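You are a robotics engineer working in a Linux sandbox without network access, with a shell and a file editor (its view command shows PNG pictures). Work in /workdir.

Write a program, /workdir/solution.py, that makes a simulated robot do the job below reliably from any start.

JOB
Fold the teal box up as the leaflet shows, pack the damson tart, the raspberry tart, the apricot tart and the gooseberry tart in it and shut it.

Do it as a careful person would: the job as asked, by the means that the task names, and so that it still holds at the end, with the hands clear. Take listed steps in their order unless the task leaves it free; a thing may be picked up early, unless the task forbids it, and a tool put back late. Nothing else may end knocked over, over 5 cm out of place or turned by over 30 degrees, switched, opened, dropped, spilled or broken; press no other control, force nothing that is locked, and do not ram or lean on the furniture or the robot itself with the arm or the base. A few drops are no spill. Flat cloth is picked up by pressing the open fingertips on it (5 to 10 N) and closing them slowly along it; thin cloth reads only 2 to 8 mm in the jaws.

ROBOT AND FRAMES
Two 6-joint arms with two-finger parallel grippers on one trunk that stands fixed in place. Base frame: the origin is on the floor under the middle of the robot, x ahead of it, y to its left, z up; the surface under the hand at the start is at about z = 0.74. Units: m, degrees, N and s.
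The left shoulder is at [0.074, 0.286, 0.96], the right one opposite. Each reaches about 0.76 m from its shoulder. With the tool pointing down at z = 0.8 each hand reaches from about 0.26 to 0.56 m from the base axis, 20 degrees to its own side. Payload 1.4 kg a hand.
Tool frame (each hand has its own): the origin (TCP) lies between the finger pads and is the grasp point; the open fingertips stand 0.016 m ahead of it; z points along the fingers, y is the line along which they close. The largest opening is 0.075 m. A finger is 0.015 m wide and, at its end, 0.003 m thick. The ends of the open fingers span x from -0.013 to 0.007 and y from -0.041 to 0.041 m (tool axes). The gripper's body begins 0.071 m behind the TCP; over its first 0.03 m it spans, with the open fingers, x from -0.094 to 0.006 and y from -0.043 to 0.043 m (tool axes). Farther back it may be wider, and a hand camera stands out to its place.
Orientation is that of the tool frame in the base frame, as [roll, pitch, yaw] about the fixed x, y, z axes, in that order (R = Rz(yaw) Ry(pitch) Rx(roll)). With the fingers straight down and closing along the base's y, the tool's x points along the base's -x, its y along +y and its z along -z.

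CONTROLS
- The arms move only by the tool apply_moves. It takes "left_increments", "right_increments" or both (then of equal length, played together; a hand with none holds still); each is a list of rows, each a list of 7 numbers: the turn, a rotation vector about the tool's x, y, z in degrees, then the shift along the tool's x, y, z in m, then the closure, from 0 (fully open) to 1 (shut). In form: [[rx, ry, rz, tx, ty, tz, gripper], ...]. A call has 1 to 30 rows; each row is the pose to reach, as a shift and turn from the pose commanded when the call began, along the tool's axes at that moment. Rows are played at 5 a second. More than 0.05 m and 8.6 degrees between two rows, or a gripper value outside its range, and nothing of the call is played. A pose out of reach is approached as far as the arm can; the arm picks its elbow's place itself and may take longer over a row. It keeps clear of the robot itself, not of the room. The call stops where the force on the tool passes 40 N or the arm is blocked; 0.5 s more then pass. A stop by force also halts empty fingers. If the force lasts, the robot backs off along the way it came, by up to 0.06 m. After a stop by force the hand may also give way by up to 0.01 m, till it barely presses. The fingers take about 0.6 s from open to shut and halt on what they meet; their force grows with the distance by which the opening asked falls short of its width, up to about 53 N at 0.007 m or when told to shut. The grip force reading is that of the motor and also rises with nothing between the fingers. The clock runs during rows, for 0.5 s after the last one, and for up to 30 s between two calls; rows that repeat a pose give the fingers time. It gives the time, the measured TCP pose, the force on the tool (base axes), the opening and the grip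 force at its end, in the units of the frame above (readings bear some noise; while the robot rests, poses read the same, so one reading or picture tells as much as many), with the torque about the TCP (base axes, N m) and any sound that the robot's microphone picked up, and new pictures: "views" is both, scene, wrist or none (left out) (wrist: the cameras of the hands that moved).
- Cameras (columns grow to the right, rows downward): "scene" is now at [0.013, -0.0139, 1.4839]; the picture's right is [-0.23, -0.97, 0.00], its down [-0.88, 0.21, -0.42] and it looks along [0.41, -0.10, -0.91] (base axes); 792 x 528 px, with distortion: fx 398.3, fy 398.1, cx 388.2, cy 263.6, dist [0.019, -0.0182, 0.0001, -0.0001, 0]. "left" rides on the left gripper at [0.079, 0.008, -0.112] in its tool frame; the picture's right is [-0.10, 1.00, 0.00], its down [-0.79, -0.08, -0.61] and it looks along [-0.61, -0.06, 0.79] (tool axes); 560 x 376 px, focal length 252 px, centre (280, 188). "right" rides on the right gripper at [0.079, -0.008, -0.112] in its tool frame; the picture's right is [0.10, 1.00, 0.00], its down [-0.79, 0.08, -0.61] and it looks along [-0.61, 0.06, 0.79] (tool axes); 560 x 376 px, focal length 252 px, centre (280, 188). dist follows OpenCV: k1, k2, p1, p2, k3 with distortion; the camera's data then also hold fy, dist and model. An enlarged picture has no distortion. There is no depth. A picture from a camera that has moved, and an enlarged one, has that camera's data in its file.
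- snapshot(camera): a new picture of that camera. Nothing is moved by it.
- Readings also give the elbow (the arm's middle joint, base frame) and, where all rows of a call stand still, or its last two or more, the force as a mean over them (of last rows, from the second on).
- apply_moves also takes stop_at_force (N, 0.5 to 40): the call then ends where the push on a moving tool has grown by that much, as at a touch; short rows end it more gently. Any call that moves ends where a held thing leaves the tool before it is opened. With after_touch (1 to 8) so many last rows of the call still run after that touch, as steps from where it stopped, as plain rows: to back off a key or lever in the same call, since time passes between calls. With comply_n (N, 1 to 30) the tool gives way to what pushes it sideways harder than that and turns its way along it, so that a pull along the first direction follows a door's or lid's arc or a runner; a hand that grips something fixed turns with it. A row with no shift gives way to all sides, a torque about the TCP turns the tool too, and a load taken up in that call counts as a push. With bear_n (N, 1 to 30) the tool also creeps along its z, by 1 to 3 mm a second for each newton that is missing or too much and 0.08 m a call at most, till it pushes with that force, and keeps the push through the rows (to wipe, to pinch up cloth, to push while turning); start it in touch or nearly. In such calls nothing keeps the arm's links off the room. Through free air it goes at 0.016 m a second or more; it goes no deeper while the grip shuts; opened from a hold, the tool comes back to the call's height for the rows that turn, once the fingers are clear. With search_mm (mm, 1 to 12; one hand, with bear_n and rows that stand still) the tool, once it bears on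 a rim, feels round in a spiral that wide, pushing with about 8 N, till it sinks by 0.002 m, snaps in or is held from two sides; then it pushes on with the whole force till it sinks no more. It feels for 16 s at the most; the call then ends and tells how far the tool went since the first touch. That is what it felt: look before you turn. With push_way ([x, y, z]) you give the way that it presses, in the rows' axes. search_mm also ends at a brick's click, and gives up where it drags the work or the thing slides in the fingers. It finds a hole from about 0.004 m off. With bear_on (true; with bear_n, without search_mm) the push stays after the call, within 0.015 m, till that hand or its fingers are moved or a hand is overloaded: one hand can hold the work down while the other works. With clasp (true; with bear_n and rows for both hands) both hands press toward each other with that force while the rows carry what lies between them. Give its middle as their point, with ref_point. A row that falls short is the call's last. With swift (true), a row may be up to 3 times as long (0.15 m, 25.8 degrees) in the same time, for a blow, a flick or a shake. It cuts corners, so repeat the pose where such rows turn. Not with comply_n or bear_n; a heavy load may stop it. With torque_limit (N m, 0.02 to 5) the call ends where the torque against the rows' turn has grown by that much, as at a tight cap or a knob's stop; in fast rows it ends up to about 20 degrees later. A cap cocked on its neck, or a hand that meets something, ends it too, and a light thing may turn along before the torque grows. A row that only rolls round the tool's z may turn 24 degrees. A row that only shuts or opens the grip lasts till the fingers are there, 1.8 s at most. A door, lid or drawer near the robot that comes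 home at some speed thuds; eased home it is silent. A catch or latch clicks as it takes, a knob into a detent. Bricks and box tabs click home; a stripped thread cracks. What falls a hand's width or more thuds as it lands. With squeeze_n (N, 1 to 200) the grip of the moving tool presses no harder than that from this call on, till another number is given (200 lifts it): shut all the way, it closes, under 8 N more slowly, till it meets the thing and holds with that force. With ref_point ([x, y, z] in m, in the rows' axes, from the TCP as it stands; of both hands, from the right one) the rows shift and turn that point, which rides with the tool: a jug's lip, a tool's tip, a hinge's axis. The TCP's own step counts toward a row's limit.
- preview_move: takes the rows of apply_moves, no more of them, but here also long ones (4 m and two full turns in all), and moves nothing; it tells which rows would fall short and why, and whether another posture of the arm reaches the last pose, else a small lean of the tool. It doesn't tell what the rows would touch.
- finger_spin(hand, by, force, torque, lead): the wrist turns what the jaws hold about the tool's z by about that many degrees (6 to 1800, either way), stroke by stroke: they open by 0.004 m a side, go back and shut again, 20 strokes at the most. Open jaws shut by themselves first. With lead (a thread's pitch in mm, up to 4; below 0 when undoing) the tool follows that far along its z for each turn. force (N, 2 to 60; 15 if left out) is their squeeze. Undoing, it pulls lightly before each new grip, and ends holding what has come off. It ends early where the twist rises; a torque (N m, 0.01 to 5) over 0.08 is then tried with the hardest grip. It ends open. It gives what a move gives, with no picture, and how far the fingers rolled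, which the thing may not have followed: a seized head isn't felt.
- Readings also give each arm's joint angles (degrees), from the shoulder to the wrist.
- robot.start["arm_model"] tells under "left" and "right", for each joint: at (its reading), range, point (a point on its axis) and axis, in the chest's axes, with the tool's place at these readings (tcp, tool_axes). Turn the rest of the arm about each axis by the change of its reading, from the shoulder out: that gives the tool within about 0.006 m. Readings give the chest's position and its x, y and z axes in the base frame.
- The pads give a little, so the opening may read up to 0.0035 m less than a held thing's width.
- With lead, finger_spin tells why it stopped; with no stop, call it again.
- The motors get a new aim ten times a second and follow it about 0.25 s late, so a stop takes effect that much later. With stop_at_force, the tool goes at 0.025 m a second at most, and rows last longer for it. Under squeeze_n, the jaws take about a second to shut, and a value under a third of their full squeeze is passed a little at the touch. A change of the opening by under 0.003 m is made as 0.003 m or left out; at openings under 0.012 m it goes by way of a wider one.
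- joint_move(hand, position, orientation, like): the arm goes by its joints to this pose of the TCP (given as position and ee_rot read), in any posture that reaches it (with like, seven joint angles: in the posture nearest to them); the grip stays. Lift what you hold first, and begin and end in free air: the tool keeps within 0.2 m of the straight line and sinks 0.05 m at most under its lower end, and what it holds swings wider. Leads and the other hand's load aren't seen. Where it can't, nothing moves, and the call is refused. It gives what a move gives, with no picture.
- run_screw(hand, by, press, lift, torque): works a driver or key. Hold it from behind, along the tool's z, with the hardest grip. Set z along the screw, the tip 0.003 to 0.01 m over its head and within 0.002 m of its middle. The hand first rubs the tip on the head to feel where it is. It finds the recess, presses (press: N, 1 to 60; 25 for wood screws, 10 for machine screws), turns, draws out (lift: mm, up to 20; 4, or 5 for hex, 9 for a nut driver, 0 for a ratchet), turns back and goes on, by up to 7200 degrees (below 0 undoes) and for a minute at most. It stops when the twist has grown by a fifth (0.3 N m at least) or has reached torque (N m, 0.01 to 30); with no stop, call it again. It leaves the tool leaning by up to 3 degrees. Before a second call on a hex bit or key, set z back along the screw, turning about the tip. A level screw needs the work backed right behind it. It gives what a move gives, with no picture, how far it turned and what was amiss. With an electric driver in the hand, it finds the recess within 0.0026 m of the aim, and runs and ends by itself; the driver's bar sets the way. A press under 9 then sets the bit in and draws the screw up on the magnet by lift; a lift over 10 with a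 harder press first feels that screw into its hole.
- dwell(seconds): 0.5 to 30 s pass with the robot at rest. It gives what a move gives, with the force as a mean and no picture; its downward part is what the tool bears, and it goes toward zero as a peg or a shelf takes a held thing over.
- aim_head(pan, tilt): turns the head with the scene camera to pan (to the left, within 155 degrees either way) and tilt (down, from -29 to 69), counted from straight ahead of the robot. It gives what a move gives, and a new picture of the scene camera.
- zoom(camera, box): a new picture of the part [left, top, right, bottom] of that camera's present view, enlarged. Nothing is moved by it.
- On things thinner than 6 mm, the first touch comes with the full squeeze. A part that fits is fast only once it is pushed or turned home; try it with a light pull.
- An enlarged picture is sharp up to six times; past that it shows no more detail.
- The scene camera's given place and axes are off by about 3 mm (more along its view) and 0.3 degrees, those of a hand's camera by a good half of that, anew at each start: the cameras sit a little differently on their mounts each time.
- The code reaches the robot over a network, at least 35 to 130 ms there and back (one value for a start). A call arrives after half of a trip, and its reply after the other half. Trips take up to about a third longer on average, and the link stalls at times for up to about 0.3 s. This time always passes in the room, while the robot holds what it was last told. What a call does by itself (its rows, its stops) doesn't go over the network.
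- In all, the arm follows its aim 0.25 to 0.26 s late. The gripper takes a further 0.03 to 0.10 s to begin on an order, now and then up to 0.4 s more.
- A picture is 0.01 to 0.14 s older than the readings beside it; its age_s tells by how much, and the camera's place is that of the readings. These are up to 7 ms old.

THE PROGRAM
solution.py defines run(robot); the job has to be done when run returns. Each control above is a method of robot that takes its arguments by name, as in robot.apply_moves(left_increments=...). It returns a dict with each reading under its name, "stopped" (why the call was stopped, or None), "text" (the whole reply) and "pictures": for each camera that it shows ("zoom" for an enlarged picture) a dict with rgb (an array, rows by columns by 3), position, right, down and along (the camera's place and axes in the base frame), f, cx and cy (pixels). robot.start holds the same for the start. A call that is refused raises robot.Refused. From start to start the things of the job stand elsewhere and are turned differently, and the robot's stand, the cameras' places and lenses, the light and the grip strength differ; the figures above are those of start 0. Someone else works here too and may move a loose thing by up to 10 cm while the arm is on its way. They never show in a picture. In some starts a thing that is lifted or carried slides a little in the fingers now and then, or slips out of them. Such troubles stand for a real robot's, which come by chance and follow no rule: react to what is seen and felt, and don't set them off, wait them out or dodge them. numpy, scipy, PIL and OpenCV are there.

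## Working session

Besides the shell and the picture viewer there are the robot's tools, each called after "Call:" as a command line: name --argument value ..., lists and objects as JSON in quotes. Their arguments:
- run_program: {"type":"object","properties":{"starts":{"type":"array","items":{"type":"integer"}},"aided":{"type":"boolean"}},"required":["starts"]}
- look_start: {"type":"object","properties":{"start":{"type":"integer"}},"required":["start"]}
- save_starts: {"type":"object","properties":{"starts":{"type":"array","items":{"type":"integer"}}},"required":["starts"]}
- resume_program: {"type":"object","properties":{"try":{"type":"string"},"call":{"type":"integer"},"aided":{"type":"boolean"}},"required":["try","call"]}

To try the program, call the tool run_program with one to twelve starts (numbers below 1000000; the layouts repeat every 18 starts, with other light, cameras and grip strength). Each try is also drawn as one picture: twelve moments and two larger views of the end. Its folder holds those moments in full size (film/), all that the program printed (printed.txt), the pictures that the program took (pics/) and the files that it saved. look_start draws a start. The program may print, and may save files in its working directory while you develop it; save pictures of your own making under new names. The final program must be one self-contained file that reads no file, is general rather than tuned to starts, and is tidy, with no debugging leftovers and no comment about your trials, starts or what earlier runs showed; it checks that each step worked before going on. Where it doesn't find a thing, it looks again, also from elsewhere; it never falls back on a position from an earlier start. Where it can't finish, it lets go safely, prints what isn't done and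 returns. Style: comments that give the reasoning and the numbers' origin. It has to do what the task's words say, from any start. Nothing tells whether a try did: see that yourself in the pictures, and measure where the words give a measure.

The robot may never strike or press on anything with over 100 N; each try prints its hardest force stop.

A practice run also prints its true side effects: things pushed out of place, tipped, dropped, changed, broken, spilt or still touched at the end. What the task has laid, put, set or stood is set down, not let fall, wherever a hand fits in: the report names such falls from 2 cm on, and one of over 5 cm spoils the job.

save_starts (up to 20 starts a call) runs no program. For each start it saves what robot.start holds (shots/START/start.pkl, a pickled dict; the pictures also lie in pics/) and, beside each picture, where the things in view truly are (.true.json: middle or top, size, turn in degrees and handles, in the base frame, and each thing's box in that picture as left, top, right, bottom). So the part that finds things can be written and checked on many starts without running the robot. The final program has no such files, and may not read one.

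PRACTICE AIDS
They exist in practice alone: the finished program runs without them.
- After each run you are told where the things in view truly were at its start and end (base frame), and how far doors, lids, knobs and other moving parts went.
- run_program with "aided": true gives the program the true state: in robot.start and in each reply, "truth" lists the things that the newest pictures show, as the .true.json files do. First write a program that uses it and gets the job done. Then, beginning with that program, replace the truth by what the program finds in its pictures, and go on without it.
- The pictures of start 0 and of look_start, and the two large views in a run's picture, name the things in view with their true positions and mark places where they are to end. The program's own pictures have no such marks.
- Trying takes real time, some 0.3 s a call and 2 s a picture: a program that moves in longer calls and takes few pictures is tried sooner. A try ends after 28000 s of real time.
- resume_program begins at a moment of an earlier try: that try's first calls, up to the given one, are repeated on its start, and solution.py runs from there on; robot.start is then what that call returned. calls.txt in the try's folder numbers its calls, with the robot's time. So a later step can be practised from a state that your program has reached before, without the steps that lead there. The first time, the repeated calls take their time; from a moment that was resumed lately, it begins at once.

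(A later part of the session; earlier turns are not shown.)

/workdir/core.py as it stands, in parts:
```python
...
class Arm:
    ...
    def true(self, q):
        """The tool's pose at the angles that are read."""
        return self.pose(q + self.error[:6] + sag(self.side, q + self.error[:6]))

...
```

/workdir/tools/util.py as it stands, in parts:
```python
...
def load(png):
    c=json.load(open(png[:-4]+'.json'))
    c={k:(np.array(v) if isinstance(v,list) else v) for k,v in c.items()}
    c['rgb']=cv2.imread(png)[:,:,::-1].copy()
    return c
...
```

```bash
cd /workdir && cat dev.py exp.py tools/build.sh tools/p.sh; ls; ls tries 2>/dev/null | tail -5; df -h . | tail -1
```

```text
# ---------------------------------------------------------------- practice only
import pickle, sys, time, traceback
np.set_printoptions(precision=1, suppress=True, linewidth=200)
NAMES = {'left side':'sideL','right side':'sideR','left front ear':'fearL','right front ear':'fearR','left back ear':'bearL','right back ear':'bearR',
         'front wall':'front','wall top':'top','inner wall':'inner','back wall':'back','lid':'lid','lid flap':'flap','left lid wing':'wingL','right lid wing':'wingR'}
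MID = {'base':(0,0,0),'sideL':(-105.6,0,0),'sideR':(105.6,0,0),'fearL':(-106,-112.7,0),'fearR':(106,-112.7,0),'bearL':(-106,110.7,0),'bearR':(106,110.7,0),
       'front':(0,-110.7,0),'top':(0,-138.1,0),'back':(0,110.8,0),'lid':(0,216.5,0),'flap':(0,317.5,0)}
class Spy:
    """counts the calls and keeps the newest truth"""
    def __init__(self, robot): self.robot, self.calls, self.truth, self.pics = robot, 0, robot.start.get('truth', []), 0; self.start, self.Refused = robot.start, robot.Refused
    def resume(self, calls):
        self.calls = calls; self.start = dict(self.dwell(seconds=.5)); self.start['pictures'] = {h: {'rgb': np.zeros((376, 560, 3))} for h in ('left', 'right')}; return self
    def __getattr__(self, name):
        def call(**k):
            self.calls += 1
            r = getattr(self.robot, name)(**k)
            if r.get('truth'): self.truth = r['truth']
            if name == 'zoom': self.pics += 1; self.zoomed = [self.pics, r['pictures']['zoom']['f'], r['pictures']['zoom']['cx']]
            if r.get('stopped'): say('   STOP #%d %s' % (self.calls, r['stopped'].split(';')[0].split('(the read')[0].replace('stopped in ', '').replace('the force on the tool passed its limit at', 'force')[:120]))
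            if 'thud' in r['text'].lower() or 'crack' in r['text'].lower(): say('   SOUND ' + r['text'][-200:])
            return r
        return call
LINES = []
def say(*a): print(*a); LINES.append(' '.join(map(str, a)))
TRUE = dict.fromkeys(PANELS, 0.0)
def truth(job):
    things = job.rig.robot.truth
    T = {t['name'][9:]: t for t in things if t['name'].startswith('teal box')}
    for k, n in NAMES.items():
        TRUE[n] = T[k]['now'] if k in T else job.angles[n]
    tarts = {t['name'].split()[0]: vec(*t['centre']) * 1000 - 9 * EZ for t in things if t['name'].endswith('tart')}
    F = panel_frames(TRUE); A, B = [], []
    for k, n in list(NAMES.items()) + [('', 'base')]:
        if k in T and n in MID: A.append(F[n](MID[n])[:2]); B.append(np.array(T[k]['centre'][:2]) * 1000)
    if len(A) < 3: return None, TRUE, tarts
    A, B = np.array(A), np.array(B); a, b = A - A.mean(0), B - B.mean(0)
    yaw = atan2((a[:,0]*b[:,1]-a[:,1]*b[:,0]).sum(), (a*b).sum()); c = B.mean(0) - turn(yaw*EZ)[:2,:2] @ A.mean(0)
    return level(*c, 740, yaw), TRUE, tarts
SCORE = [0]
_sight_box = sight_box
def sight_box(*a):
    r = _sight_box(*a); SCORE.append(r[0])
    return r
VERBOSE = [0]; STATES = {}
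def save(job):
    state = dict(zoom=job.rig.robot.zoomed, job={k: v for k, v in vars(job).items() if k in ('box', 'angles', 'guesses', 'table', 'boards', 'signs', 'tarts', 'things') or type(v) in (int, float, bool, dict, set)},
        arms=[{k: getattr(a, k) for k in ('error', 'mount', 'calibrated', 'parked')} for a in (job.left, job.right)], head=job.head.error, clicks=job.rig.clicks)
    def plain(v):
        if isinstance(v, Frame): return ('F', v.p.round(3).tolist(), rotvec(v.R).round(5).tolist())
        if isinstance(v, np.ndarray): return ('A', v.round(3).tolist())
        if isinstance(v, dict): return {k: plain(x) for k, x in v.items() if k != 'things'}
        if isinstance(v, list): return [plain(x) for x in v]
        return v.item() if isinstance(v, np.generic) else v
    STATES[job.rig.robot.calls] = plain(state); pickle.dump(STATES, open('states.pkl', 'wb'))
def restore(job, S):
    def rich(v):
        if isinstance(v, tuple) and v[0] == 'F': return Frame(v[1], turn(v[2]))
        if isinstance(v, tuple) and v[0] == 'A': return np.array(v[1])
        if isinstance(v, dict): return {k: rich(x) for k, x in v.items()}
        return [rich(x) for x in v] if isinstance(v, list) else v
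    S = rich(S); vars(job).update(S['job']); job.head.error = S['head']; job.rig.clicks = S['clicks']; job.take_stock(); job.table = job.table or [vec(243,-470,740),vec(760,740,740)]
    for arm, a in zip((job.left, job.right), S['arms']):
        vars(arm).update(a); arm.correct(arm.error); arm.take(job.rig.reply); arm.settle(); arm.way.opening = 0 if arm.opening < 2 else arm.opening; job.rig.sync(arm)
def watch(job):
    look, move, choose, arrange, shift = job.look, job.rig.move, job.choose, job.arrange, job.shift
    shown = dict(job.angles)
    def looked():
        del SCORE[:]; look(); box, T, tarts = truth(job); save(job)
        s = '#%d s%.0f%s (%.0f %.0f %.0f)' % (job.rig.robot.calls, 100 * max(SCORE[-2:]), '!' * ((len(SCORE) - 1) // 2), *job.box.p[:2], job.box.yaw)
        for k, v in job.angles.items():
            if (abs(v - shown[k]) > 3.5 and not (k != 'front' and v == LOCKED.get(k))) or (box and abs(v - T[k]) > 4 and k not in ('top', 'inner')): s += ' %s=%.0f' % (k, v) + ('(%.0f)' % T[k] if box and abs(T[k] - v) > 2 else ''); shown[k] = v
        for k in FILLINGS:
            if k not in job.tarts: s += ' no-' + k
            elif k in tarts and np.abs(job.tarts[k] - tarts[k]).max() > 11: s += ' %s off %s' % (k, job.tarts[k] - tarts[k])
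            elif job.is_packed(k) and k not in shown: s += ' %s at %s' % (k, job.box.local(job.tarts[k])[:2]); shown[k] = 1
        if len(job.boards) != 1 or len(job.signs) != 1: s += ' boards %d signs %d' % (len(job.boards), len(job.signs))
        say(s + (' clicks %d' % job.rig.clicks if job.rig.clicks != shown.get('c', 0) else '')); shown['c'] = job.rig.clicks
    def arranged(*a, **k):
        t = time.time(); plans = arrange(*a, **k); say('  %s %s' % (sys._getframe(1).f_code.co_name, ' '.join('%s%.0f' % (p.arm.name[0], p.merit) for p in plans))); return plans
    def shifted(goal): say('  ->(%.0f %.0f %.0f)' % (*goal.p[:2], goal.yaw)); shift(goal)
    def traced(arm, ways, *a, **k):
        stop = move(arm, ways, *a, **k)
        f = sys._getframe(1)
        while f.f_code.co_name in ('jaws', 'reach'): f = f.f_back
        if VERBOSE[0] and job.box and f.f_code.co_name != 'travel':
            w = arm.way; at = job.box.local(arm.tool(w.at)); e = at - job.box.local(w.tool(w.at)); old = dict(TRUE); T = truth(job)[1]
            print('    %s:%s at' % (f.f_code.co_name, arm.name[0]), at, 'e', e, 'F', (arm.force @ job.box.R).round(), 'o%.1f g%.0f' % (arm.opening, arm.grip),
                  ' '.join('%s=%.0f' % (k, v) for k, v in T.items() if abs(v - old[k]) > 1), 'CLICK' if 'click' in job.rig.reply['text'].lower() else '')
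        return stop
    job.look, job.rig.move, job.arrange, job.shift = looked, traced, arranged, shifted
def run(robot):
    job = Job(Spy(robot).resume(CALL) if STATE else Spy(robot)); watch(job); t = time.time()
    try:
        if STATE: restore(job, STATE)
        main(job)
    except Exception: say(traceback.format_exc()[-700:] if sys.exc_info()[0] is not Failed else 'FAILED %s' % sys.exc_info()[1])
    print('END calls %d real %.0fs' % (job.rig.robot.calls, time.time() - t)); print('\n' * 3000 + '\n'.join(LINES[-TAIL:])[-300:])
TAIL = 2
def do(job, first=0, last=99):
    for what, done, *act in job.steps()[first:last]:
        if not done(): say('==', act[1] if len(act) > 1 and isinstance(act[1], str) else what)
        job.until(what, done, *act)
def probe(job, arm, tag=''):
    """the true fingertips, from the hand's camera"""
    job.rig.wait(.5); view = View(job.rig.zoom(arm.name, (0, 0), (560, 376)), arm.tool * arm.mount)
    view.teal[hand_shadow(view, arm.mount, arm.opening)] = np.nan
    seen = fit_box(view, job.box, job.angles, (12, 8, 5, 3, 2, 1.5, 1.5), vec(30, 30, 15, 4, 4, 4))[0]
    f = lambda box, tool: '%s %s' % tuple(box.local(tool(fingertip(s, arm.opening))) for s in (1, -1))
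    print('  probe', tag, 'cam', f(seen, arm.tool), 'read', f(job.box, arm.tool), 'plan', f(job.box, arm.way.tool), 'o%.1f' % arm.opening, border_score(view, seen, job.angles))
def snap(job, lo=(-90,-110,0), hi=(90,110,130)):
    job.head.view(job.box(np.array(list(itertools.product(*zip(lo, hi))), float)), 5)
    print('      ', ' '.join('%s=%.0f' % (NAMES[t['name'][9:]], t['now']) for t in job.rig.robot.truth if 'now' in t and NAMES[t['name'][9:]] in family('back')))
def main(job):
    job.look(); VERBOSE[0]=1; do(job,19)
# usage: build.sh [RUN CALL]
cd /workdir && python3 - "$@" <<'P'
import sys,glob,pickle
t='\nSTATE = None\n'
if len(sys.argv)>2:
    S=pickle.load(open(glob.glob('runs/%s*'%sys.argv[1])[0]+'/states.pkl','rb')); t='\nSTATE = %r\nCALL = %s\n'%(S[int(sys.argv[2])],sys.argv[2])
s=''.join(open(f).read() for f in 'core.py model.py sight.py paths.py steps.py dev.py exp.py'.split())+t
open('solution.py','w').write(s); exec(s)
P
# printed text of the newest run (or of runs/$1*), one line a step
for n in ${@:-""}; do d=$(ls -d /workdir/runs/${n}*/ | tail -1); echo "--- $(basename $d)"; sed '/^END calls/q' $d/printed.txt | grep -v '^$' | python3 -c "
import sys,re
out=''
for l in sys.stdin:
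    l=l.rstrip()[:200]; out+=('\n'+l) if l.startswith(('==','    ','END','FAILED','Trace')) else ' '+l.strip()
print(out)"; done
collect.py
core.py
dev.py
exp.py
exp0.py
exp_lift.py
exp_pinch.py
keep
lib0.py
lib1.py
log.pkl
main.py
model.py
paths.py
pics
runs
shots
sight.py
solution.py
start0
steps.py
tools
vis.py
/dev/vda        252G  1.8G   80G   3% /
```

```bash
cd /workdir && cat sight.py; ls runs | tail -5; sh tools/p.sh 067
```

```text
# ---------------------------------------------------------------- pictures

def given_frame(picture):
    R = Rotation.from_matrix(np.stack([picture["right"], picture["down"], picture["along"]], 1)).as_matrix()
    return Frame(np.asarray(picture["position"]) * 1000, R)


class View:
    """An enlarged picture, which has no distortion, and the true place of its camera."""

    def __init__(self, picture, frame):
        self.frame, self.f, self.centre = frame, picture["f"], vec(picture["cx"], picture["cy"]) - 0.5
        self.rgb = cv2.GaussianBlur(picture["rgb"].astype(np.float32), (0, 0), 0.7)
        red, green, blue = self.rgb.transpose(2, 0, 1)
        # The card's faces have 2 to 2.5 times as much green as red, and about as much blue as green.
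        # Its cut edges and the wood are more red than green, and the robot is grey.
        self.greener = green - red
        self.teal = np.clip(((green - red) / (green + red + 8) - 0.08) / 0.16, 0, 1)
        self.teal[(blue > 1.25 * green) | (blue < 0.6 * green)] = 0

    def project(self, points):
        local = self.frame.local(points)
        return local[..., :2] / np.maximum(local[..., 2:], 1) * self.f + self.centre

    def at(self, image, points):
        """An image's values where a grid of points is seen; nan outside the picture."""
        pixels = self.project(points).astype(np.float32)
        return cv2.remap(image, pixels, None, cv2.INTER_LINEAR, borderValue=(np.nan,) * 4)

    def steps(self, image, points, normals, reach, fits):
        """How far along each normal, within reach, the image falls most steeply, and whether it does at all.

        fits(inner, outer) tells where the points to both sides of a step look as they should.
        """
        pixel = self.frame.local(points)[:, 2:] / self.f
        count = int(np.clip(np.median(reach / pixel), 1.5, 60) * 2)
        shifts = np.arange(-count - 5, count + 6) / 2 * pixel
        grid = points[:, None] + shifts[..., None] * normals[:, None]
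        profile = np.nan_to_num(self.at(image, grid))
        fall = (profile[:, :-2] - profile[:, 2:])[:, 3:-3]
        before, peak, after = fall[:, :-2], fall[:, 1:-1], fall[:, 2:]
        good = fits(grid[:, :-10], grid[:, 10:]) & (peak >= before) & (peak >= after) & (peak > 2)
        rows, best = np.arange(len(points)), np.where(good, -np.abs(shifts[:, 5:-5]), -1e6).argmax(1)
        before, peak, after = before[rows, best], peak[rows, best], after[rows, best]
        fine = np.clip((before - after) / (before - 2 * peak + after - 1e-6) / 4, -0.25, 0.25)
        return shifts[rows, best + 5] + fine * pixel[:, 0], good[rows, best], pixel[:, 0]


def across_sight(eye, points, tangents):
    normals = np.cross(points - eye, tangents)
    return normals / np.linalg.norm(normals, axis=1, keepdims=True)


def robust_step(slopes, offsets, noise, spread, drift):
    """The change that best explains the offsets, with no heed of outliers, and how sure of it one can be.

    The unknowns were expected within spread of a value from which they have come by drift already.
    """
    change = np.zeros(len(spread))
    for _ in range(6):
        weights = 1 / (noise ** 2 + (offsets - slopes @ change) ** 2)
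        certainty = slopes.T @ (slopes * weights[:, None]) + np.diag(spread ** -2.0)
        change = np.linalg.solve(certainty, slopes.T @ (weights * offsets) - drift / spread ** 2)
    return change, certainty


# ---------------------------------------------------------------- the box in a picture

def make_chart():
    """The flat blank at four cells to the mm, each with its panel's number."""
    chart = np.zeros((2200, 1120), np.uint8)
    for number, panel in enumerate(PANELS.values(), 1):
        cv2.fillPoly(chart, [np.int32((np.array(panel[3]) + (140, 200)) * 4)], number)
    return chart


def make_rims():
    """For each panel, points on the outlines of both its faces, and the outline's direction there."""
    rims = {}
    for name, (_, _, _, outline) in PANELS.items():
        corners, rows = np.array(outline, float), []
        for a, b in zip(corners, np.roll(corners, -1, 0)):
            count = int(np.linalg.norm(b - a) / 5)
            rows += [(*a + (b - a) * (i + 1) / (count + 1), z, *unit(b - a), 0)
                     for i in range(count) for z in (CARD / 2, -CARD / 2)]
        rims[name] = np.hsplit(np.array(rows), 2)
    return rims


CHART, RIMS = make_chart(), make_rims()


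def shows_teal(eye, frames, points):
    """Whether the first thing in each line of sight is a face of the card, not a cut edge or the room."""
    nearest, teal = np.full(len(points), np.inf), np.zeros(len(points), bool)
    for number, frame in enumerate(frames.values(), 1):
        origin = frame.local(eye)
        rays = frame.local(points) - origin
        depths = (np.sign(origin[2]) * vec(1, 0, -1)[:, None] * CARD / 2 - origin[2]) / (rays[:, 2] + 1e-9)
        columns, rows = (np.clip((origin[i] + depths * rays[:, i] + (140, 200)[i]) * 4, 0, CHART.shape[1 - i] - 1)
                         for i in (0, 1))
        cells = CHART[rows.astype(int), columns.astype(int)]
        met = cells == number
        depth = np.where(met, depths, np.inf).min(0)
        first = depth < nearest
        nearest[first], teal[first] = depth[first], cells[0, first] > 0
    return teal


def teal_borders(eye, box, angles, names=PANELS):
    """Where teal should end in a picture: points, normals away from the teal, and the panels that they are on."""
    frames = {name: box * frame for name, frame in panel_frames(angles).items()}
    points = np.vstack([frames[name](RIMS[name][0]) for name in names])
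    normals = across_sight(eye, points, np.vstack([RIMS[name][1] @ frames[name].R.T for name in names]))
    owners = np.concatenate([[name] * len(RIMS[name][0]) for name in names])
    probes = points + vec(-1.6, -0.5, 0.5, 1.6)[:, None, None] * normals
    teal = shows_teal(eye, frames, probes.reshape(-1, 3)).reshape(4, -1)
    border = (teal[0] == teal[1]) & (teal[1] != teal[2]) & (teal[2] == teal[3])
    return points[border], (normals * np.where(teal[0], 1, -1)[:, None])[border], owners[border]


def border_score(view, box, angles):
    """Of the borders that the box should show: the length of those that are there, and of those that are not."""
    points, normals, _ = teal_borders(view.frame.p, box, angles)
    teal = view.at(view.teal, points[:, None] + vec(-1.5, 1.5)[:, None] * normals[:, None])
    there = np.maximum(teal[:, 0] - teal[:, 1], 0)
    # Points that crowd in the picture share the length.
    marks = np.c_[view.project(points) * view.frame.local(box.p)[2] / view.f, 5 * normals]
    lengths = 16 / cKDTree(marks).query_ball_point(marks, 8, return_length=True)
    return np.nansum([lengths * there, lengths * (1 - there)], 1)


def fit_box(view, box, angles, reaches, spread, loose=(), names=PANELS):
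    """Bring the borders of some panels onto those in the picture, looking ever less far for them.

    The box may shift and turn by spread (six values), and the loose panels may turn. Gives the
    box, the angles and the certainty of the six values.
    """
    angles, spread = dict(angles), np.append(spread, [3.0] * len(loose))
    drift, certainty = np.zeros(len(spread)), np.diag(spread ** -2.0)
    for reach in reaches:
        points, normals, owners = teal_borders(view.frame.p, box, angles, names)
        seen = np.isfinite(view.at(view.teal, points[:, None])[:, 0])
        if seen.sum() < 20:
            break
        offsets, found, pixel = view.steps(
            view.greener, points[seen], normals[seen], reach,
            lambda inner, outer: (view.at(view.teal, inner) > 0.7) & (view.at(view.teal, outer) < 0.5))
        offsets += 0.4 * pixel  # the blur lets the brighter ground eat into the teal
        points, normals, owners = (values[seen][found] for values in (points, normals, owners))
        slopes, frames = [normals, np.radians(np.cross(points - box.p, normals))], panel_frames(angles)
        for name in loose:
            crease = box * frames[name] * crease_frame(name)
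            moved = np.isin(owners, family(name))
            slopes.append(np.radians(np.cross(points - crease.p, normals) @ crease.R[:, 1:2]) * moved[:, None])
        change, certainty = robust_step(np.hstack(slopes), offsets[found], np.hypot(pixel[found] / 2, reach / 4), spread, drift)
        box, drift = Frame(box.p + change[:3], turn(change[3:6]) @ box.R), drift + change
        angles.update({name: angles[name] + by for name, by in zip(loose, change[6:])})
    return box, angles, certainty[:6, :6]


def blobs(mask, least):
    """The outlines, as (column, row), of a mask's patches that have so many cells at least."""
    outlines = cv2.findContours(np.uint8(mask), cv2.RETR_EXTERNAL, cv2.CHAIN_APPROX_NONE)[0]
    return [outline[:, 0] for outline in outlines if cv2.contourArea(outline) >= least]


def grown(mask, cells):
    return cv2.dilate(np.uint8(mask), cv2.getStructuringElement(cv2.MORPH_ELLIPSE, (2 * cells + 1,) * 2)) > 0


class TableMap:
    """A picture of the head's, laid out on the table in cells of 4 mm."""

    CELL, CORNER = 4.0, vec(60, -760)

    def __init__(self, view):
        self.eye = view.frame.p
        rows, columns = np.mgrid[:220, :440]
        self.points = np.dstack([rows * self.CELL + self.CORNER[0], columns * self.CELL + self.CORNER[1], 0 * rows + TABLE])
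        self.teal = np.nan_to_num(view.at(view.teal, self.points))
        self.colour = np.log(np.nan_to_num(view.at(view.rgb, self.points)) + 4)

    def cells(self, points):
        """The (column, row) at which the camera sees points."""
        flat = self.eye + (points - self.eye) * (self.eye[2] - TABLE) / (self.eye[2] - points[:, 2:])
        return ((flat[:, :2] - self.CORNER) / self.CELL)[:, ::-1]

    def cover(self, box, angles):
        cover = np.zeros(self.teal.shape, np.uint8)
        for name, frame in panel_frames(angles).items():
            corners = (box * frame)([(x, y, 0) for x, y in PANELS[name][3]])
            cv2.fillPoly(cover, [np.int32(self.cells(corners) * 16)], 1, shift=4)
        return cover

    def teal_patch(self):
        """The points of the largest patch of teal; the cut edges don't part it."""
        patches = blobs(grown(self.teal > 0.5, 2), 600)
        return self.points[cv2.fillPoly(np.zeros(self.teal.shape, np.uint8), sorted(patches, key=cv2.contourArea)[-1:], 1) > 0]

    def find_box(self, angles, near=None):
        """The place and turn at which the box would cover the most teal and the least else: near a place, or anywhere."""
        image, offset, found = np.pad(self.teal - 0.4, 60), card_points(angles).mean(0) * (1, 1, 0), []
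        patch = self.teal_patch()
        if not len(patch):
            return None
        middle = near(offset) if near else patch.mean(0)
        for yaw in near.yaw + np.arange(-42, 43, 3) if near else range(-180, 180, 4):
            box = level(*middle, yaw) * Frame(-offset)
            cover = self.cover(box, angles)
            left, top, width, height = cv2.boundingRect(cover)
            window = image[top + 25:top + height + 95, left + 25:left + width + 95]
            scores = cv2.matchTemplate(window, np.float32(cover[top:top + height, left:left + width]), cv2.TM_CCORR)
            _, score, _, (column, row) = cv2.minMaxLoc(scores)
            found.append((score, box + vec(row - 35, column - 35, 0) * self.CELL))
        return max(found, key=lambda entry: entry[0])[1]

    def astray(self, box, angles, before):
        """How much teal, in square mm, there is near the box where an earlier map had none. An arm hides teal, but adds none."""
        cover = self.cover(box, angles)
        return ((self.teal > 0.8) & grown(cover, 30) & ~grown(cover | (before.teal > 0.2), 1)).sum() * self.CELL ** 2

    def survey(self, box, angles, extent=None):
        """The table's nearest and farthest corner, unless known, and the outlines of the dark boards and white signs on it."""
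        cover, x = self.cover(box, angles) > 0, self.points[..., 0]
        red, green, blue = self.colour.transpose(2, 0, 1)
        beside = grown(cover, 12) & ~grown(cover, 4)
        # Light and colour cast are told by the wood beside the box. The wall beyond arm's reach is much like it.
        warmth, light = (red - blue) / np.median((red - blue)[beside]), green - np.median(green[beside])
        wood = (warmth > 0.5) & (warmth < 1.7) & (light > -0.55) & (x < 740)
        labels = cv2.connectedComponents(np.uint8(~grown(~(wood | grown(cover, 2)), 2)))[1]
        top = self.points[labels == np.bincount(labels[cover]).argmax()]
        near, far = extent or (np.percentile(top, 0.2, 0) - 8, np.percentile(top, 99.8, 0) + 8)
        free = (self.points[..., 1] > near[1] + 12) & (self.points[..., 1] < far[1] - 12) & ~grown(cover, 3)
        # The robot is grey, and with its arms parked it shows only at the table's near edge.
        dark = free & (x > near[0] + 12) & (light < -0.7) & (warmth > 1)
        white = free & (x > 400) & (x < 860) & (warmth < 0.42) & (light > -0.1)
        boards, signs = ([self.points[tuple(cv2.convexHull(outline)[:, 0].T[::-1])] for outline in blobs(mask, 600)]
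                         for mask in (dark, white))
        return [near, far], boards, signs


LEVEL_ONLY = vec(30, 30, 0.01, 0.001, 0.001, 10)


def sight_box(view, box, angles, guesses):
    """(score, box, angles) from a box that is roughly placed, and guesses at the angles of some panels."""
    unsure = {member for guess in guesses for name in guess for member in family(name)}
    # A bent crease goes on creeping for a while, and the panels push one another.
    loose = [name for name in PANELS if name in unsure or angles[name] > 5]
    box = fit_box(view, box, angles, (10, 6, 4, 2), LEVEL_ONLY, loose, [name for name in PANELS if name not in unsure])[0]
    if guesses:
        angles = {**angles, **max(guesses, key=lambda guess: border_score(view, box, {**angles, **guess}) @ (1, -1))}
    box, angles, _ = fit_box(view, box, angles, (3, 2, 1.5), LEVEL_ONLY, loose)
    found, missed = border_score(view, box, angles)
    return found / max(found + missed, 250), box, angles


# Each filling's colour as log(red / green), log(green / blue) and log(red), and the pastry's.
FILLINGS = {"damson": (0.85, 0.05, 3.95), "raspberry": (1.7, 0.2, 5.1), "apricot": (0.63, 1.25, 5.4),
            "gooseberry": (-0.05, 1.3, 4.85)}
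PASTRY = (0.25, 0.55, 5.25)


def find_tart(view, name, middle, reach, cell):
    """Where a tart stands within reach of a place at that height, and how well it fits, up to one.

    From above it is a ring of pastry round the filling, which lies 15 mm up and has a pastry star on it.
    """
    count, half = int((reach + 27) / cell), int(27 / cell)
    offsets = np.mgrid[-count:count + 1, -count:count + 1, :1].transpose(1, 2, 3, 0)[:, :, 0] * cell
    red, green, blue = np.log(np.nan_to_num(view.at(view.rgb, middle + 15 * EZ + offsets)) + 12).transpose(2, 0, 1)
    colours, radius = np.dstack([red - green, green - blue, red]), np.hypot(*np.mgrid[-half:half + 1, -half:half + 1]) * cell

    def share(colour, spread, where):
        like = np.exp(-(((colours - colour) / spread) ** 2).sum(2) / 2)
        return np.maximum(cv2.filter2D(np.float32(like), -1, np.float32(where / where.sum())), 0)

    scores = np.cbrt(share(FILLINGS[name], (0.33, 0.36, 0.5), (radius > 8) & (radius < 21))
                     * share(PASTRY, (0.2, 0.35, 0.5), (radius > 21) & (radius < 26))
                     * np.minimum(2 * share(PASTRY, (0.3, 0.4, 0.6), radius < 6), 1))
    best = np.unravel_index(scores.argmax(), scores.shape)
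    return middle + offsets[best], scores[best]


STAND = 197.0  # the robot's stand hides the table up to here from the head


class Head:
    """The scene camera. It stays as it is aimed, so that its one error can be taken out of all pictures."""

    def __init__(self, rig):
        self.rig, self.error, self.gaze, self.picture = rig, Frame(), None, None

    def aim(self, gaze):
        if gaze != self.gaze:
            self.rig.take(self.rig.robot.aim_head(pan=gaze[0], tilt=gaze[1]))
            self.gaze, self.picture = gaze, self.rig.reply["pictures"]["scene"]

    def view(self, points=None, margin=15):
        """A new picture of some points and so many mm round them, or of all there is."""
        size = vec(*self.picture["rgb"].shape[1::-1])
        low, span = vec(0, 0), size
        if points is not None:
            local = (given_frame(self.picture) * self.error).local(points)
            pixels = local[:, :2] / local[:, 2:] * self.picture["f"] + (self.picture["cx"], self.picture["cy"])
            border = 2 * margin * self.picture["f"] / local[:, 2].min()
            span = size * np.clip(((np.ptp(pixels, axis=0) + border) / size).max(), 1 / 6, 1)
            low = np.clip((pixels.min(0) + pixels.max(0) - span) / 2, 0, size - span)
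        picture = self.rig.zoom("scene", low, low + span)
        view = View(picture, given_frame(picture) * self.error)
        hidden = view.project([(x, y, TABLE) for x, y in ((0, -600), (STAND, -600), (STAND, 600), (0, 600))])
        cv2.fillPoly(view.teal, [np.int32(hidden)], np.nan)
        return view

    def level(self, box):
        """Take out the camera's error, from the flat blank: it lies level on the table. Gives its true place."""
        view = self.view(box(card_points({})))
        seen = fit_box(view, box, {}, (6, 3, 2, 2), vec(30, 30, 5, 0.4, 0.4, 10))[0]
        sight = seen.p - view.frame.p
        box = level(*(seen.p + sight * (TABLE - seen.p[2]) / sight[2]), seen.yaw)
        self.error = self.error * view.frame.inverse() * box * seen.inverse() * view.frame
        return box


# ---------------------------------------------------------------- the hands' cameras

def make_finger_edges():
    """Points on the edges that the open fingers show the camera, and directions with the finger to their left."""
    rows = []
    for a, b, count in (((6, 2.1, 12.5), (6, 6.63, -13.11), 14), ((6, 8.2, -16.8), (6, 21.99, -50), 16),
                        ((-32.1, 0, -20), (-8.66, 0, 14), 16), ((6, 0.64, 16), (6, 0.8, 16), 3)):
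        for side in (1, -1):
            start, end = ((vec(*corner) + EY * FULL_OPENING / 2) * (1, side, 1) for corner in (a, b))
            rows += [(*point, *unit(start - end) * side) for point in np.linspace(start, end, count)]
    return np.hsplit(np.array(rows), 2)


FINGER_EDGES = make_finger_edges()


def camera_mount(pictures, given):
    """A hand camera's place in the tool's frame, from where it sees the open fingers.

    They are dark and stay in place, so in the mean of some pictures they stand out against whatever was behind.
    """
    view = View({**pictures[0], "rgb": np.mean([picture["rgb"] for picture in pictures], 0)}, given)
    dark, (points, tangents), drift = -view.rgb.mean(2), FINGER_EDGES, np.zeros(3)
    for reach in (6, 4, 2, 1, 1):
        normals = across_sight(view.frame.p, points, tangents)
        offsets, found, pixel = view.steps(dark, points, normals, reach,
                                           lambda inner, outer: view.at(dark, inner) > view.at(dark, outer) + 20)
        change = robust_step(-normals[found], offsets[found], np.hypot(pixel[found] / 2, reach / 6), np.full(3, 3.0), drift)[0]
        view.frame, drift = view.frame + change, drift + change
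    return view.frame


def hand_shadow(view, mount, opening):
    """The pixels of a hand camera's picture that the hand itself may fill."""
    height, width = view.teal.shape
    rows, columns = np.mgrid[2:height:4, 2:width:4]
    rays = np.dstack([(np.dstack([columns, rows]) - view.centre) / view.f, np.ones(rows.shape)]).reshape(-1, 3)
    gap = np.min([hand_gap(mount(rays * depth), opening) for depth in range(60, 165, 4)], 0)
    return cv2.resize(np.float32(gap.reshape(rows.shape)), (width, height)) < 3.5


def sight_blank(view, box):
    """The flat blank in a hand camera's picture, though the camera may be turned by some degrees more than supposed."""
    points, normals, _ = teal_borders(view.frame.p, box, {})
    probes = (points[::3] + vec(-15, -5, 5, 15)[:, None, None] * normals[::3]) - view.frame.p
    turns = [view.frame.R @ turn(angles) @ view.frame.R.T for angles in np.mgrid[-9:10:1.5, -9:10:1.5, -6:7:3].reshape(3, -1).T]
    scores = [np.nansum((view.at(view.teal, probes @ R.T + view.frame.p) - 0.5) * vec(1, 1, -1, -1)[:, None]) for R in turns]
    R = turns[int(np.argmax(scores))]
    return fit_box(view, Frame(view.frame.p + R @ (box.p - view.frame.p), R @ box.R), {}, (12, 8, 5, 3, 2, 2), vec(30, 30, 15, 4, 4, 4))[::2]


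VIEW_NOISE = vec(0.5, 0.5, 0.4, 0.12, 0.12, 0.12)


def difference(a, b):
    """The shift and the turn that take pose b to pose a."""
    return np.append(a.p - b.p, rotvec(a.R @ b.R.T))


def fit_arm(arm, shots, box):
    """Set an arm's errors and its camera's mount from shots (angles read, picture) of the blank.

    Gives the number of shots that agree with them.
    """
    q, picture = shots[0]
    arm.mount = camera_mount([picture for _, picture in shots], forward(arm.side, q)[0].inverse() * given_frame(picture))
    views = [View(picture, None) for _, picture in shots]
    hidden = hand_shadow(views[0], arm.mount, FULL_OPENING)
    for _ in range(2):
        sightings = []
        for (q, _), view in zip(shots, views):
            view.frame, view.teal[hidden] = arm.true(q) * arm.mount, np.nan
            seen, certainty = sight_blank(view, box)
            # The joints' friction puts each pose off a little, which counts the more the farther the blank is.
            lever = np.eye(6)
            lever[:3, 3:] = np.radians(np.cross(np.eye(3), seen.p - arm.true(q).p)).T
            doubt = 4 * np.linalg.inv(certainty) + lever @ np.diag(VIEW_NOISE ** 2) @ lever.T
            sightings.append((q, arm.true(q).inverse() * seen, np.linalg.inv(np.linalg.cholesky(doubt))))

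        def misfits(error):
            arm.correct(error)
            return np.array([weight @ difference(arm.true(q) * seen, box) for q, seen, weight in sightings])

        for loss in ("soft_l1", "cauchy"):
            arm.correct(least_squares(lambda error: np.append(misfits(error), (error - USUAL_ERROR) / ERROR_SPREAD),
                                      arm.error, loss=loss, f_scale=2).x)
    return int((np.abs(misfits(arm.error)).max(1) < 4.5).sum())
063_start25
064_start25
065_start25
066_start25
067_start25
--- 067_start25
 #704 s90 (412 121 15) front=90 back=26 flap=87 bearR=83 wingR=87 bearL=86 wingL=86 damson at [35.2 32.8] raspberry at [-34.9  33.3] apricot at [ 36.2 -34.4] gooseberry at [-34.1 -36.6] clicks 2
== shutting the lid shut r7 l8
    shut:r at [ -0.6 -80.7  35.7] e [-0.6  0.4 -0.3] F [-1.  1. -0.] o18.5 g0 top=84 inner=95 back=29
    shut:l at [-1.2  6.1 90.1] e [-1.2  0.4  0.8] F [-2.  3.  2.] o0.0 g12 back=90 lid=63 wingL=88
    shut:l at [-1.   4.  67.5] e [-1.   0.8  1.3] F [ 2. -1.  6.] o0.0 g12 lid=77 flap=105
    shut:l at [-0.7  4.  62.2] e [-0.7  1.4 -1.1] F [1. 1. 3.] o0.0 g12 lid=81 flap=108
    shut:r at [ -12.3 -104.    77.4] e [ 0.6  1.3 -0.4] F [ 5.  1. -2.] o21.6 g0 flap=95
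    shut:l at [  2.  -26.1  45.5] e [ 2.   7.2 -8. ] F [-3.  3.  1.] o0.0 g12 lid=92 flap=89
    shut:l at [  0.3 -31.8 101.4] e [ 0.3  0.7 -2.1] F [-2.  1. -1.] o0.0 g13 back=85 lid=72 flap=87 #724 s91 (413 117 14) back=50 lid=53 shut r7 l8
    shut:r at [ -0.1 -80.8  36.6] e [-0.1  0.3  0.6] F [-13.  -0.   2.] o26.4 g0 top=84 inner=95 back=51 bearR=87 bearL=87
    shut:l at [-0.2  8.2 91. ] e [-0.2  2.6  1.7] F [-4.  3.  0.] o0.0 g12 back=84 lid=67 flap=87 bearR=89 bearL=86
    shut:l at [-0.3  5.1 73.2] e [-0.3  2.   7. ] F [ 3. -0. 16.] o0.0 g13 back=85 lid=76
    shut:l at [ -0.9  99.4 124.7] e [-0.9 -0.2 -1.9] F [ 3. -1. -2.] o0.0 g12 back=52 lid=51 bearR=85 shutting the lid: the lid caught on a wall
    withdraw:r at [ -1.8 -84.5  33. ] e [-1.  -0.5 -0.8] F [ 8.  1. -1.] o20.4 g1
    withdraw:r at [ -1.9 -84.1  33.3] e [-1.  -0.1 -0.5] F [-2. -1. -1.] o36.5 g0
    withdraw:r at [  -2.  -109.4   69.6] e [-1.1 -0.2 -1.5] F [-3. -0.  0.] o36.5 g0 bearR=86 bearL=87
    withdraw:l at [ -2.5 100.7 121.6] e [-1.6 -0.3 -1.4] F [-4.  1. -0.] o0.0 g12
    withdraw:l at [ -1.8 100.8 122.2] e [-0.8 -0.2 -0.8] F [ 1.  1. -0.] o16.1 g0
    withdraw:l at [ -2.2 131.5 155. ] e [-1.2  0.5 -1.7] F [ 2. -1. -2.] o16.1 g0 bearR=85 bearL=86 #746 s90 (414 110 14) shut r7 l8
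    shut:r at [  0.5 -81.1  37.2] e [ 0.5 -0.   1.2] F [-1.  0.  1.] o31.0 g0 top=84 inner=95 bearL=87
    shut:l at [-0.3  8.1 89.6] e [-0.3  2.5  0.3] F [-4.  3.  0.] o0.0 g11 back=84 lid=67 flap=87 bearR=89 bearL=83
    shut:l at [ 0.   5.1 73.1] e [0.  1.9 7. ] F [ 3. -1. 16.] o0.0 g12 back=85 lid=76
    shut:l at [ 0.1  5.5 72.4] e [0.1 2.9 9.2] F [ 4. -1. 20.] o0.0 g12
    shut:r at [  -2.9 -118.6   68.5] e [-2.9 -8.8 -8.4] F [ 0. -1. -4.] o19.2 g0 lid=82 flap=6
    shut:l at [ -2.6 -15.4  48.8] e [-2.6 17.9 -4.7] F [-2.  7.  7.] o0.0 g11 back=90 lid=90 flap=-67 bearR=86
    shut:l at [  0.8 -31.4 103.5] e [0.8 1.1 0. ] F [-6.  4. -1.] o0.0 g12 back=84 lid=70 flap=-8 #766 s81 (414 100 15) back=55 lid=49 shut r8 l8
    shut:r at [  0.1 -81.4  36.8] e [ 0.1 -0.3  0.8] F [ 2.  0. -0.] o17.5 g0 top=84 inner=95 back=52 bearR=86 bearL=87 wingL=88
    shut:l at [-0.3  8.1 88.7] e [-0.3  2.4 -0.5] F [-2.  3.  0.] o0.0 g11 back=84 lid=67 flap=-8 bearR=89 bearL=83
    shut:l at [-0.4  2.8 68.1] e [-0.4 -0.3  2. ] F [-4.  3.  6.] o0.0 g12 back=86 lid=80 flap=-45
    shut:l at [ 0.2  2.5 65.6] e [ 0.2 -0.2  2.4] F [ 2. -1.  8.] o0.0 g11 lid=81 flap=-53
    shut:r at [   0.  -108.    75.9] e [ 0.  -1.9 -3.4] F [ 0.  0. -3.] o20.4 g0 lid=83 flap=-42
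    shut:l at [ -2.1 -13.6  48.4] e [-2.1 19.8 -5.1] F [-3.  7.  5.] o0.0 g11 back=90 lid=90 flap=-72 bearR=83
    shut:l at [  1.2 -30.5 102.5] e [ 1.2  2.  -1. ] F [-0.  0. -2.] o0.0 g11 back=85 lid=72 flap=-9 #788 s69! (413 100 15) shut r8 l8
    shut:r at [ -0.6 -81.   35.5] e [-0.6  0.1 -0.5] F [0. 0. 1.] o19.4 g0 top=84 inner=95 back=52 bearR=86 bearL=87 wingL=88
    shut:l at [-0.3  9.5 90.2] e [-0.3  3.8  0.9] F [-4.  3.  0.] o0.0 g11 back=84 lid=67 flap=-9 bearR=89 bearL=83
    shut:l at [ 0.5  3.1 67.9] e [ 0.5 -0.   1.8] F [-0.  0.  6.] o0.0 g11 back=86 lid=80 flap=-45
    shut:l at [ 0.5  2.4 64.7] e [ 0.5 -0.3  1.5] F [0. 1. 6.] o0.0 g12 lid=82 flap=-55
    shut:r at [   0.4 -108.2   76.1] e [ 0.4 -2.1 -3.2] F [-9. -1. -1.] o20.2 g0 flap=-39
    shut:l at [ -1.6 -12.9  47.7] e [-1.6 20.5 -5.8] F [-2.  6.  6.] o0.0 g11 back=90 lid=90 flap=-72 bearR=83
    shut:l at [  0.4 -30.7 101.5] e [ 0.4  1.7 -2. ] F [-0.  1. -2.] o0.0 g11 back=85 lid=72 flap=-10 #808 s82 (412 101 15) shut r8 l8
    shut:r at [ -1.1 -81.6  36.5] e [-1.1 -0.5  0.5] F [-0.  0.  0.] o17.3 g0 top=84 inner=95 back=52 bearR=86 bearL=87 wingL=88
    shut:l at [ 0.5  8.2 89.5] e [0.5 2.6 0.2] F [-3.  4. -0.] o0.0 g11 back=84 lid=68 flap=-10 bearR=89 bearL=84
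    shut:l at [ 1.   3.1 68.5] e [ 1.  -0.1  2.3] F [ 0. -1.  6.] o0.0 g12 back=86 lid=80 flap=-46
    shut:l at [ 1.   2.1 64.1] e [ 1.  -0.5  0.9] F [-3.  3.  5.] o0.0 g12 lid=83 flap=-57
    shut:r at [  -1.2 -108.3   76.4] e [-1.2 -2.2 -2.9] F [-4.  0. -2.] o20.2 g0 flap=-38
    shut:l at [ -0.9 -15.3  47.5] e [-0.9 18.1 -5.9] F [-5.  9.  6.] o0.0 g12 back=90 lid=90 flap=-71 bearR=83
    shut:l at [  1.3 -30.6 102.7] e [ 1.3  1.9 -0.8] F [ 3. -3. -2.] o0.0 g11 back=85 lid=72 flap=-11 #828 s80 (411 102 15) lid=53
FAILED shutting the lid
END calls 828 real 552s
```

```bash
cd /workdir && ls runs/054*/ runs/067*/ && grep -v '^$' runs/054*/printed.txt | head -60 | cut -c1-220; tail -25 runs/054*/calls.txt | cut -c1-200
```

```text
runs/054_start2/:
calls.txt
film.png
printed.txt
solution.py

runs/067_start25/:
calls.txt
film
film.png
pics
printed.txt
solution.py
states.pkl
#plan cost 1.2 room 8.0
#plan cost 0.0 room 8.0
go:r t808 box 420.5 136.7 y15.6 t0 |  | at [ -2.1 -91.9  76.6] e [-1.2  0.6  2.3] F [ 1. -0.  2.] o16.0 g0  
shut:r t811 box 420.5 136.7 y15.5 t0 |  | at [ -2.7 -89.5  36.4] e [-2.  -0.7 -0.6] F [-0. -0.  2.] o16.0 g1  
go:l t815 box 420.6 136.4 y15.5 t0 |  | at [ -0.1 293.2  96.5] e [-0.1  1.5  0.2] F [ 0. -0.  2.] o0.0 g27  
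shut:l t825 box 420.9 134.7 y15.3 t0 | back=89.8 lid=82.5 flap=106.8 wingR=87.7 wingL=87.6 | at [-0.5  5.  63.7] e [-0.2  0.1  0.5] F [-0.  1.  5.] o0.0 g28  
shut:r t827 box 420.9 134.0 y14.7 t0 |  | at [-11.  -99.8  78.2] e [-0.4  0.8 -0.7] F [ 5.  1. -1.] o16.0 g0  
shut:l t828 box 421.2 132.8 y15.0 t0 | lid=90.0 | at [-0.5 -6.7 52.7] e [-0.4  2.5 -0.5] F [-6.  5.  2.] o0.0 g27  
shut:l t829 box 421.4 131.8 y15.0 t0 | lid=91.8 | at [ -0.  -14.7  48.7] e [-0.1 13.5 -4.8] F [-3.  6.  7.] o0.0 g27  
shut:l t830 box 421.4 131.8 y15.0 t0 |  | at [ -0.1 -14.8  48.8] e [-0.1 13.4 -4.7] F [-3.  5.  6.] o0.0 g27  
shut:l t831 box 421.6 131.8 y15.0 t0 |  | at [  0.  -26.9  55.7] e [ 0.1  1.2 -1.8] F [ 4. -3. -1.] o0.0 g27  
shut:l t833 box 421.6 131.8 y15.0 t0 |  | at [ -1.4 -26.1 102.3] e [-1.3  1.2 -1.2] F [ 0. -0. -3.] o0.0 g27  
go:l t853 box 421.5 131.7 y15.0 t0 | flap=88.5 bearL=89.9 | at [-120.4  526.8  281.6] e [ 0.   0.9 -0.1] F [1. 4. 3.] o0.0 g27  
go:r t862 box 420.0 136.7 y15.4 t0 |  | at [-459.5 -667.7  282.8] e [ 2.8 -1.1 -1.9] F [ 0. -4.  1.] o16.0 g0  
after t863 box 420.0 136.7 y15.4 t0 |  clicks 0
END t863 box 420.0 136.7 y15.4 t0 | front=89.5 top=82.3 inner=96.8 back=89.8 lid=91.8 flap=88.5 sideR=89.5 fearR=90.0 bearR=84.2 wingR=87.7 sideL=89.4 fearL=90.0 bearL=89.9 wingL=87.6
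281 796.3 s apply_moves
282 797.4 s aim_head
283 798.3 s joint_move
284 799.1 s joint_move
285 805.9 s apply_moves
286 808.5 s apply_moves
287 810.6 s apply_moves
288 815.3 s apply_moves
289 821.9 s apply_moves
290 825.0 s apply_moves
291 826.6 s apply_moves
292 827.9 s apply_moves
293 829.1 s apply_moves
294 830.0 s apply_moves
295 831.1 s apply_moves
296 832.9 s apply_moves
297 833.1 s snapshot
298 833.2 s zoom
299 843.9 s dwell
300 850.5 s apply_moves
301 852.6 s apply_moves
302 859.3 s apply_moves
303 861.9 s apply_moves
304 863.0 s aim_head
305 863.2 s zoom
```

```bash
cd /workdir && ls shots/0/ shots/0/pics; python3 -c "
import json,glob
for f in glob.glob('shots/0/pics/*scene*.true.json')+glob.glob('shots/0/*scene*.true.json'):
    d=json.load(open(f))
    for t in (d if isinstance(d,list) else d.get('things',d)): print(t)
" | cut -c1-330; sed -n '704,724p' runs/067*/calls.txt | cut -c1-200
```

```text
shots/0/:
pics
start.pkl

shots/0/pics:
000_left.json
000_left.png
000_left.true.json
000_right.json
000_right.png
000_right.true.json
000_scene.json
000_scene.png
000_scene.true.json
{'name': 'teal box', 'centre': [0.368, 0.126, 0.741], 'size': [0.163, 0.173, 0.003], 'yaw': 37.0, 'tilt': 0, 'foot_top_z': [0.74, 0.743], 'box': [219, 253, 338, 336]}
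{'name': 'damson tart', 'centre': [0.396, -0.217, 0.761], 'size': [0.052, 0.051, 0.018], 'yaw': -147.0, 'tilt': 0, 'foot_top_z': [0.752, 0.77], 'box': [427, 215, 453, 239]}
{'name': 'teal box inside', 'top': [0.367, 0.127, 0.743], 'size': [0.136, 0.136], 'yaw': 37.0}
{'name': 'raspberry tart', 'centre': [0.326, -0.263, 0.761], 'size': [0.052, 0.051, 0.018], 'yaw': -124.0, 'tilt': 0, 'foot_top_z': [0.752, 0.77], 'box': [459, 239, 486, 264]}
{'name': 'apricot tart', 'centre': [0.445, -0.292, 0.761], 'size': [0.052, 0.051, 0.018], 'yaw': -101.0, 'tilt': 0, 'foot_top_z': [0.752, 0.77], 'box': [455, 188, 480, 211]}
{'name': 'gooseberry tart', 'centre': [0.375, -0.338, 0.761], 'size': [0.052, 0.051, 0.018], 'yaw': -78.0, 'tilt': 0, 'foot_top_z': [0.752, 0.77], 'box': [486, 211, 512, 235]}
{'name': 'teal box left side', 'centre': [0.284, 0.063, 0.741], 'moves': 'turns', 'axis': [-0.6, 0.8, 0.0], 'pivot': [0.303, 0.077, 0.741], 'now': 0.0, 'shut_open': [90.0, 0.0], 'box': [277, 273, 355, 352]}
{'name': 'teal box left front ear', 'centre': [0.351, -0.027, 0.741], 'handles': [[0.372, -0.04, 0.741]], 'moves': 'turns', 'axis': [-0.8, -0.6, 0.0], 'pivot': [0.333, -0.004, 0.741], 'now': -0.0, 'shut_open': [90.0, 0.0], 'box': [339, 254, 370, 286]}
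{'name': 'teal box left back ear', 'centre': [0.218, 0.151, 0.741], 'handles': [[0.213, 0.173, 0.741]], 'moves': 'turns', 'axis': [0.8, 0.6, 0.0], 'pivot': [0.233, 0.129, 0.741], 'now': 0.0, 'shut_open': [90.0, 0.0], 'box': [257, 336, 294, 370]}
{'name': 'teal box front wall', 'centre': [0.435, 0.037, 0.741], 'moves': 'turns', 'axis': [-0.8, -0.6, 0.0], 'pivot': [0.42, 0.057, 0.741], 'now': -0.0, 'shut_open': [90.0, 0.0], 'box': [315, 231, 355, 272]}
{'name': 'teal box back wall', 'centre': [0.302, 0.215, 0.741], 'moves': 'turns', 'axis': [0.8, 0.6, 0.0], 'pivot': [0.316, 0.195, 0.741], 'now': -0.0, 'shut_open': [90.0, 0.0], 'box': [199, 285, 277, 356]}
{'name': 'teal box wall top', 'centre': [0.451, 0.015, 0.741], 'moves': 'turns', 'axis': [-0.8, -0.6, 0.0], 'pivot': [0.449, 0.018, 0.741], 'now': -0.0, 'shut_open': [90.0, 0.0], 'box': [322, 227, 356, 254]}
{'name': 'cooling board', 'centre': [0.385, -0.278, 0.746], 'size': [0.16, 0.18, 0.012], 'yaw': -147.0, 'tilt': 0, 'foot_top_z': [0.74, 0.752], 'box': [414, 183, 522, 280]}
{'name': 'teal box inner wall', 'centre': [0.467, -0.006, 0.741], 'handles': [[0.476, -0.019, 0.741]], 'moves': 'turns', 'axis': [-0.8, -0.6, 0.0], 'pivot': [0.453, 0.013, 0.741], 'now': 0.0, 'shut_open': [90.0, 0.0], 'box': [321, 215, 369, 252]}
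{'name': 'teal box left lid wing', 'centre': [0.16, 0.244, 0.741], 'handles': [[0.143, 0.245, 0.741]], 'moves': 'turns', 'axis': [-0.6, 0.8, 0.0], 'pivot': [0.177, 0.253, 0.741], 'now': 0.0, 'shut_open': [90.0, 0.0], 'box': [231, 357, 256, 380]}
{'name': 'teal box right side', 'centre': [0.453, 0.189, 0.741], 'moves': 'turns', 'axis': [0.6, -0.8, 0.0], 'pivot': [0.433, 0.175, 0.741], 'now': 0.0, 'shut_open': [90.0, 0.0], 'box': [205, 233, 248, 284]}
704 1593.2 s zoom
705 1601.0 s apply_moves
706 1603.8 s apply_moves
707 1603.9 s zoom
708 1607.7 s apply_moves
709 1612.6 s apply_moves
710 1619.2 s apply_moves
711 1621.5 s apply_moves
712 1623.1 s apply_moves
713 1623.9 s apply_moves
714 1625.4 s apply_moves
715 1627.4 s apply_moves
716 1629.6 s apply_moves
717 1636.4 s apply_moves
718 1638.6 s apply_moves
719 1639.4 s joint_move
720 1646.0 s apply_moves
721 1648.4 s apply_moves
722 1649.1 s joint_move
723 1649.2 s zoom
724 1649.4 s zoom
```

```bash
cd /workdir && grep -n "click" runs/054*/solution.py | head; grep -n "def shut" -A42 runs/054*/solution.py | cut -c1-200
```

```text
293:        self.clicks, self.table = 0, 740.0
299:        self.clicks += reply["text"].lower().count("click")
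728:        print(rig.reply['text'][-300:]) if rig.clicks else 0
926:            print(s, '| at', at, 'e', e, 'F', (arm.force @ box.R).round(), 'o%.1f g%.0f' % (arm.opening, arm.grip), (stop or '')[:60], 'CLICK' if 'click' in job.rig.reply['text'].lower() else '')
946:    r = job.rig.robot.aim_head(pan=20, tilt=62); job.rig.take(r); SHOWN_CAM['cam'] = r['pictures']['scene']; job.look(); snap(job, P, w); print(state(job, t)[0], 'clicks', job.rig.clicks)
853:    def shut(self):
854-        rig, left, right = self.rig, self.left, self.right
855-        first = self.angles["back"], self.angles["lid"]
856-
857-        def guarding(lean, pitch):
858-            R = turn(lean * EX) @ axes(-EZ, -EX) @ turn(-pitch * EY)
859-            at = fingertip(-1, 17)
860-            return [Way(self.box * placed((0, y, z), R, at), 17, -press * EZ, at)
861-                    for y, z, press in ((-100, 70, 0), (-92, 42, 0), (-89, 37, 3))]
862-
863-        def pushing(flip, pitch):
864-            def way(back, lid, along, lean, up=0.0, off=0.0, press=0.0):
865-                R = turn(-lean * EX) @ axes(-EZ, flip * EX) @ turn(-pitch * EY)
866-                at = vec(5 * np.sign(pitch) * (not up), flip * (2.2 + up / 6), 16 - up)
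867-                point = panel_frames({"back": back, "lid": lid})["lid"]((0, LID_CREASE + along, -CARD / 2 - off))
868-                return Way(self.box * placed(point, R, at), 0, -press * EZ, at)
869-
870-            return [way(*first, 195, 50, 20, 10), way(*first, 166, 50, 20), way(55, 3, 164, 50, 20), way(75, 6, 164, 45, 20),
871-                    way(88, 8, 140, 38), way(90, 18, 130, 25), way(90, 32, 118, 12), way(90, 45, 106, 5),
872-                    way(90, 55, 98, 0), way(90, 65, 90, 0), way(90, 73, 85, 0), way(90, 78, 85, 0), way(90, 82, 85, 0, press=3),
873-                    way(90, 89, 100, 0, press=3), way(90, 89, 120, 0, press=10), way(90, 89, 120, 0, press=10), way(90, 89, 120, 0, off=4), way(90, 89, 120, 0, off=50)]
874-
875-        guard = self.choose(right, [(abs(lean - 30) / 5 + pitch / 12, guarding(lean, pitch)) for lean in (30, 35) for pitch in (0, 15, 30)], FRONT_PANELS)
876-        push = self.choose(left, [(abs(pitch) / 12, pushing(flip, pitch)) for flip in (1, -1) for pitch in (0, 15, 30, -15)],
877-                           ["back", "lid", "flap", "wingL", "wingR"])
878-        self.go(right, guard[0])
879-        rig.move(right, guard[1:] + guard[-1:], step=8, squeeze_n=15)
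880-        self.go(left, push[0])
881-        rig.move(left, push[1:-5], step=12)
882-        VIEWS[0] = 'scene'
883-        rig.move(right, [Way(guard[-1].tool + -45 * guard[-1].tool.R[:, 2], 17)], step=10)
884-        for way in push[-5:]:
885-            rig.move(left, [way], step=8)
886-
887-
888-# ---------------------------------------------------------------- practice only
889-np.set_printoptions(precision=1, suppress=True, linewidth=200)
890-ERR = {'left': np.array([0.6,0.3,-0.21,2.55,1.52,0.86,10.39,1.54,-4.08,0.3,0.3,-6.4]),
891-       'right': np.array([1.54,-0.03,-0.29,-2.75,5.31,2.06,-11.3,1.69,-3.01,1.5,0.6,-3.8])}
892-NAMES = {'left side':'sideL','right side':'sideR','left front ear':'fearL','right front ear':'fearR','left back ear':'bearL','right back ear':'bearR',
893-         'front wall':'front','wall top':'top','inner wall':'inner','back wall':'back','lid':'lid','lid flap':'flap','left lid wing':'wingL','right lid wing':'wingR'}
894-def truth(job):
895-    """box pose and angles from the aid"""
```

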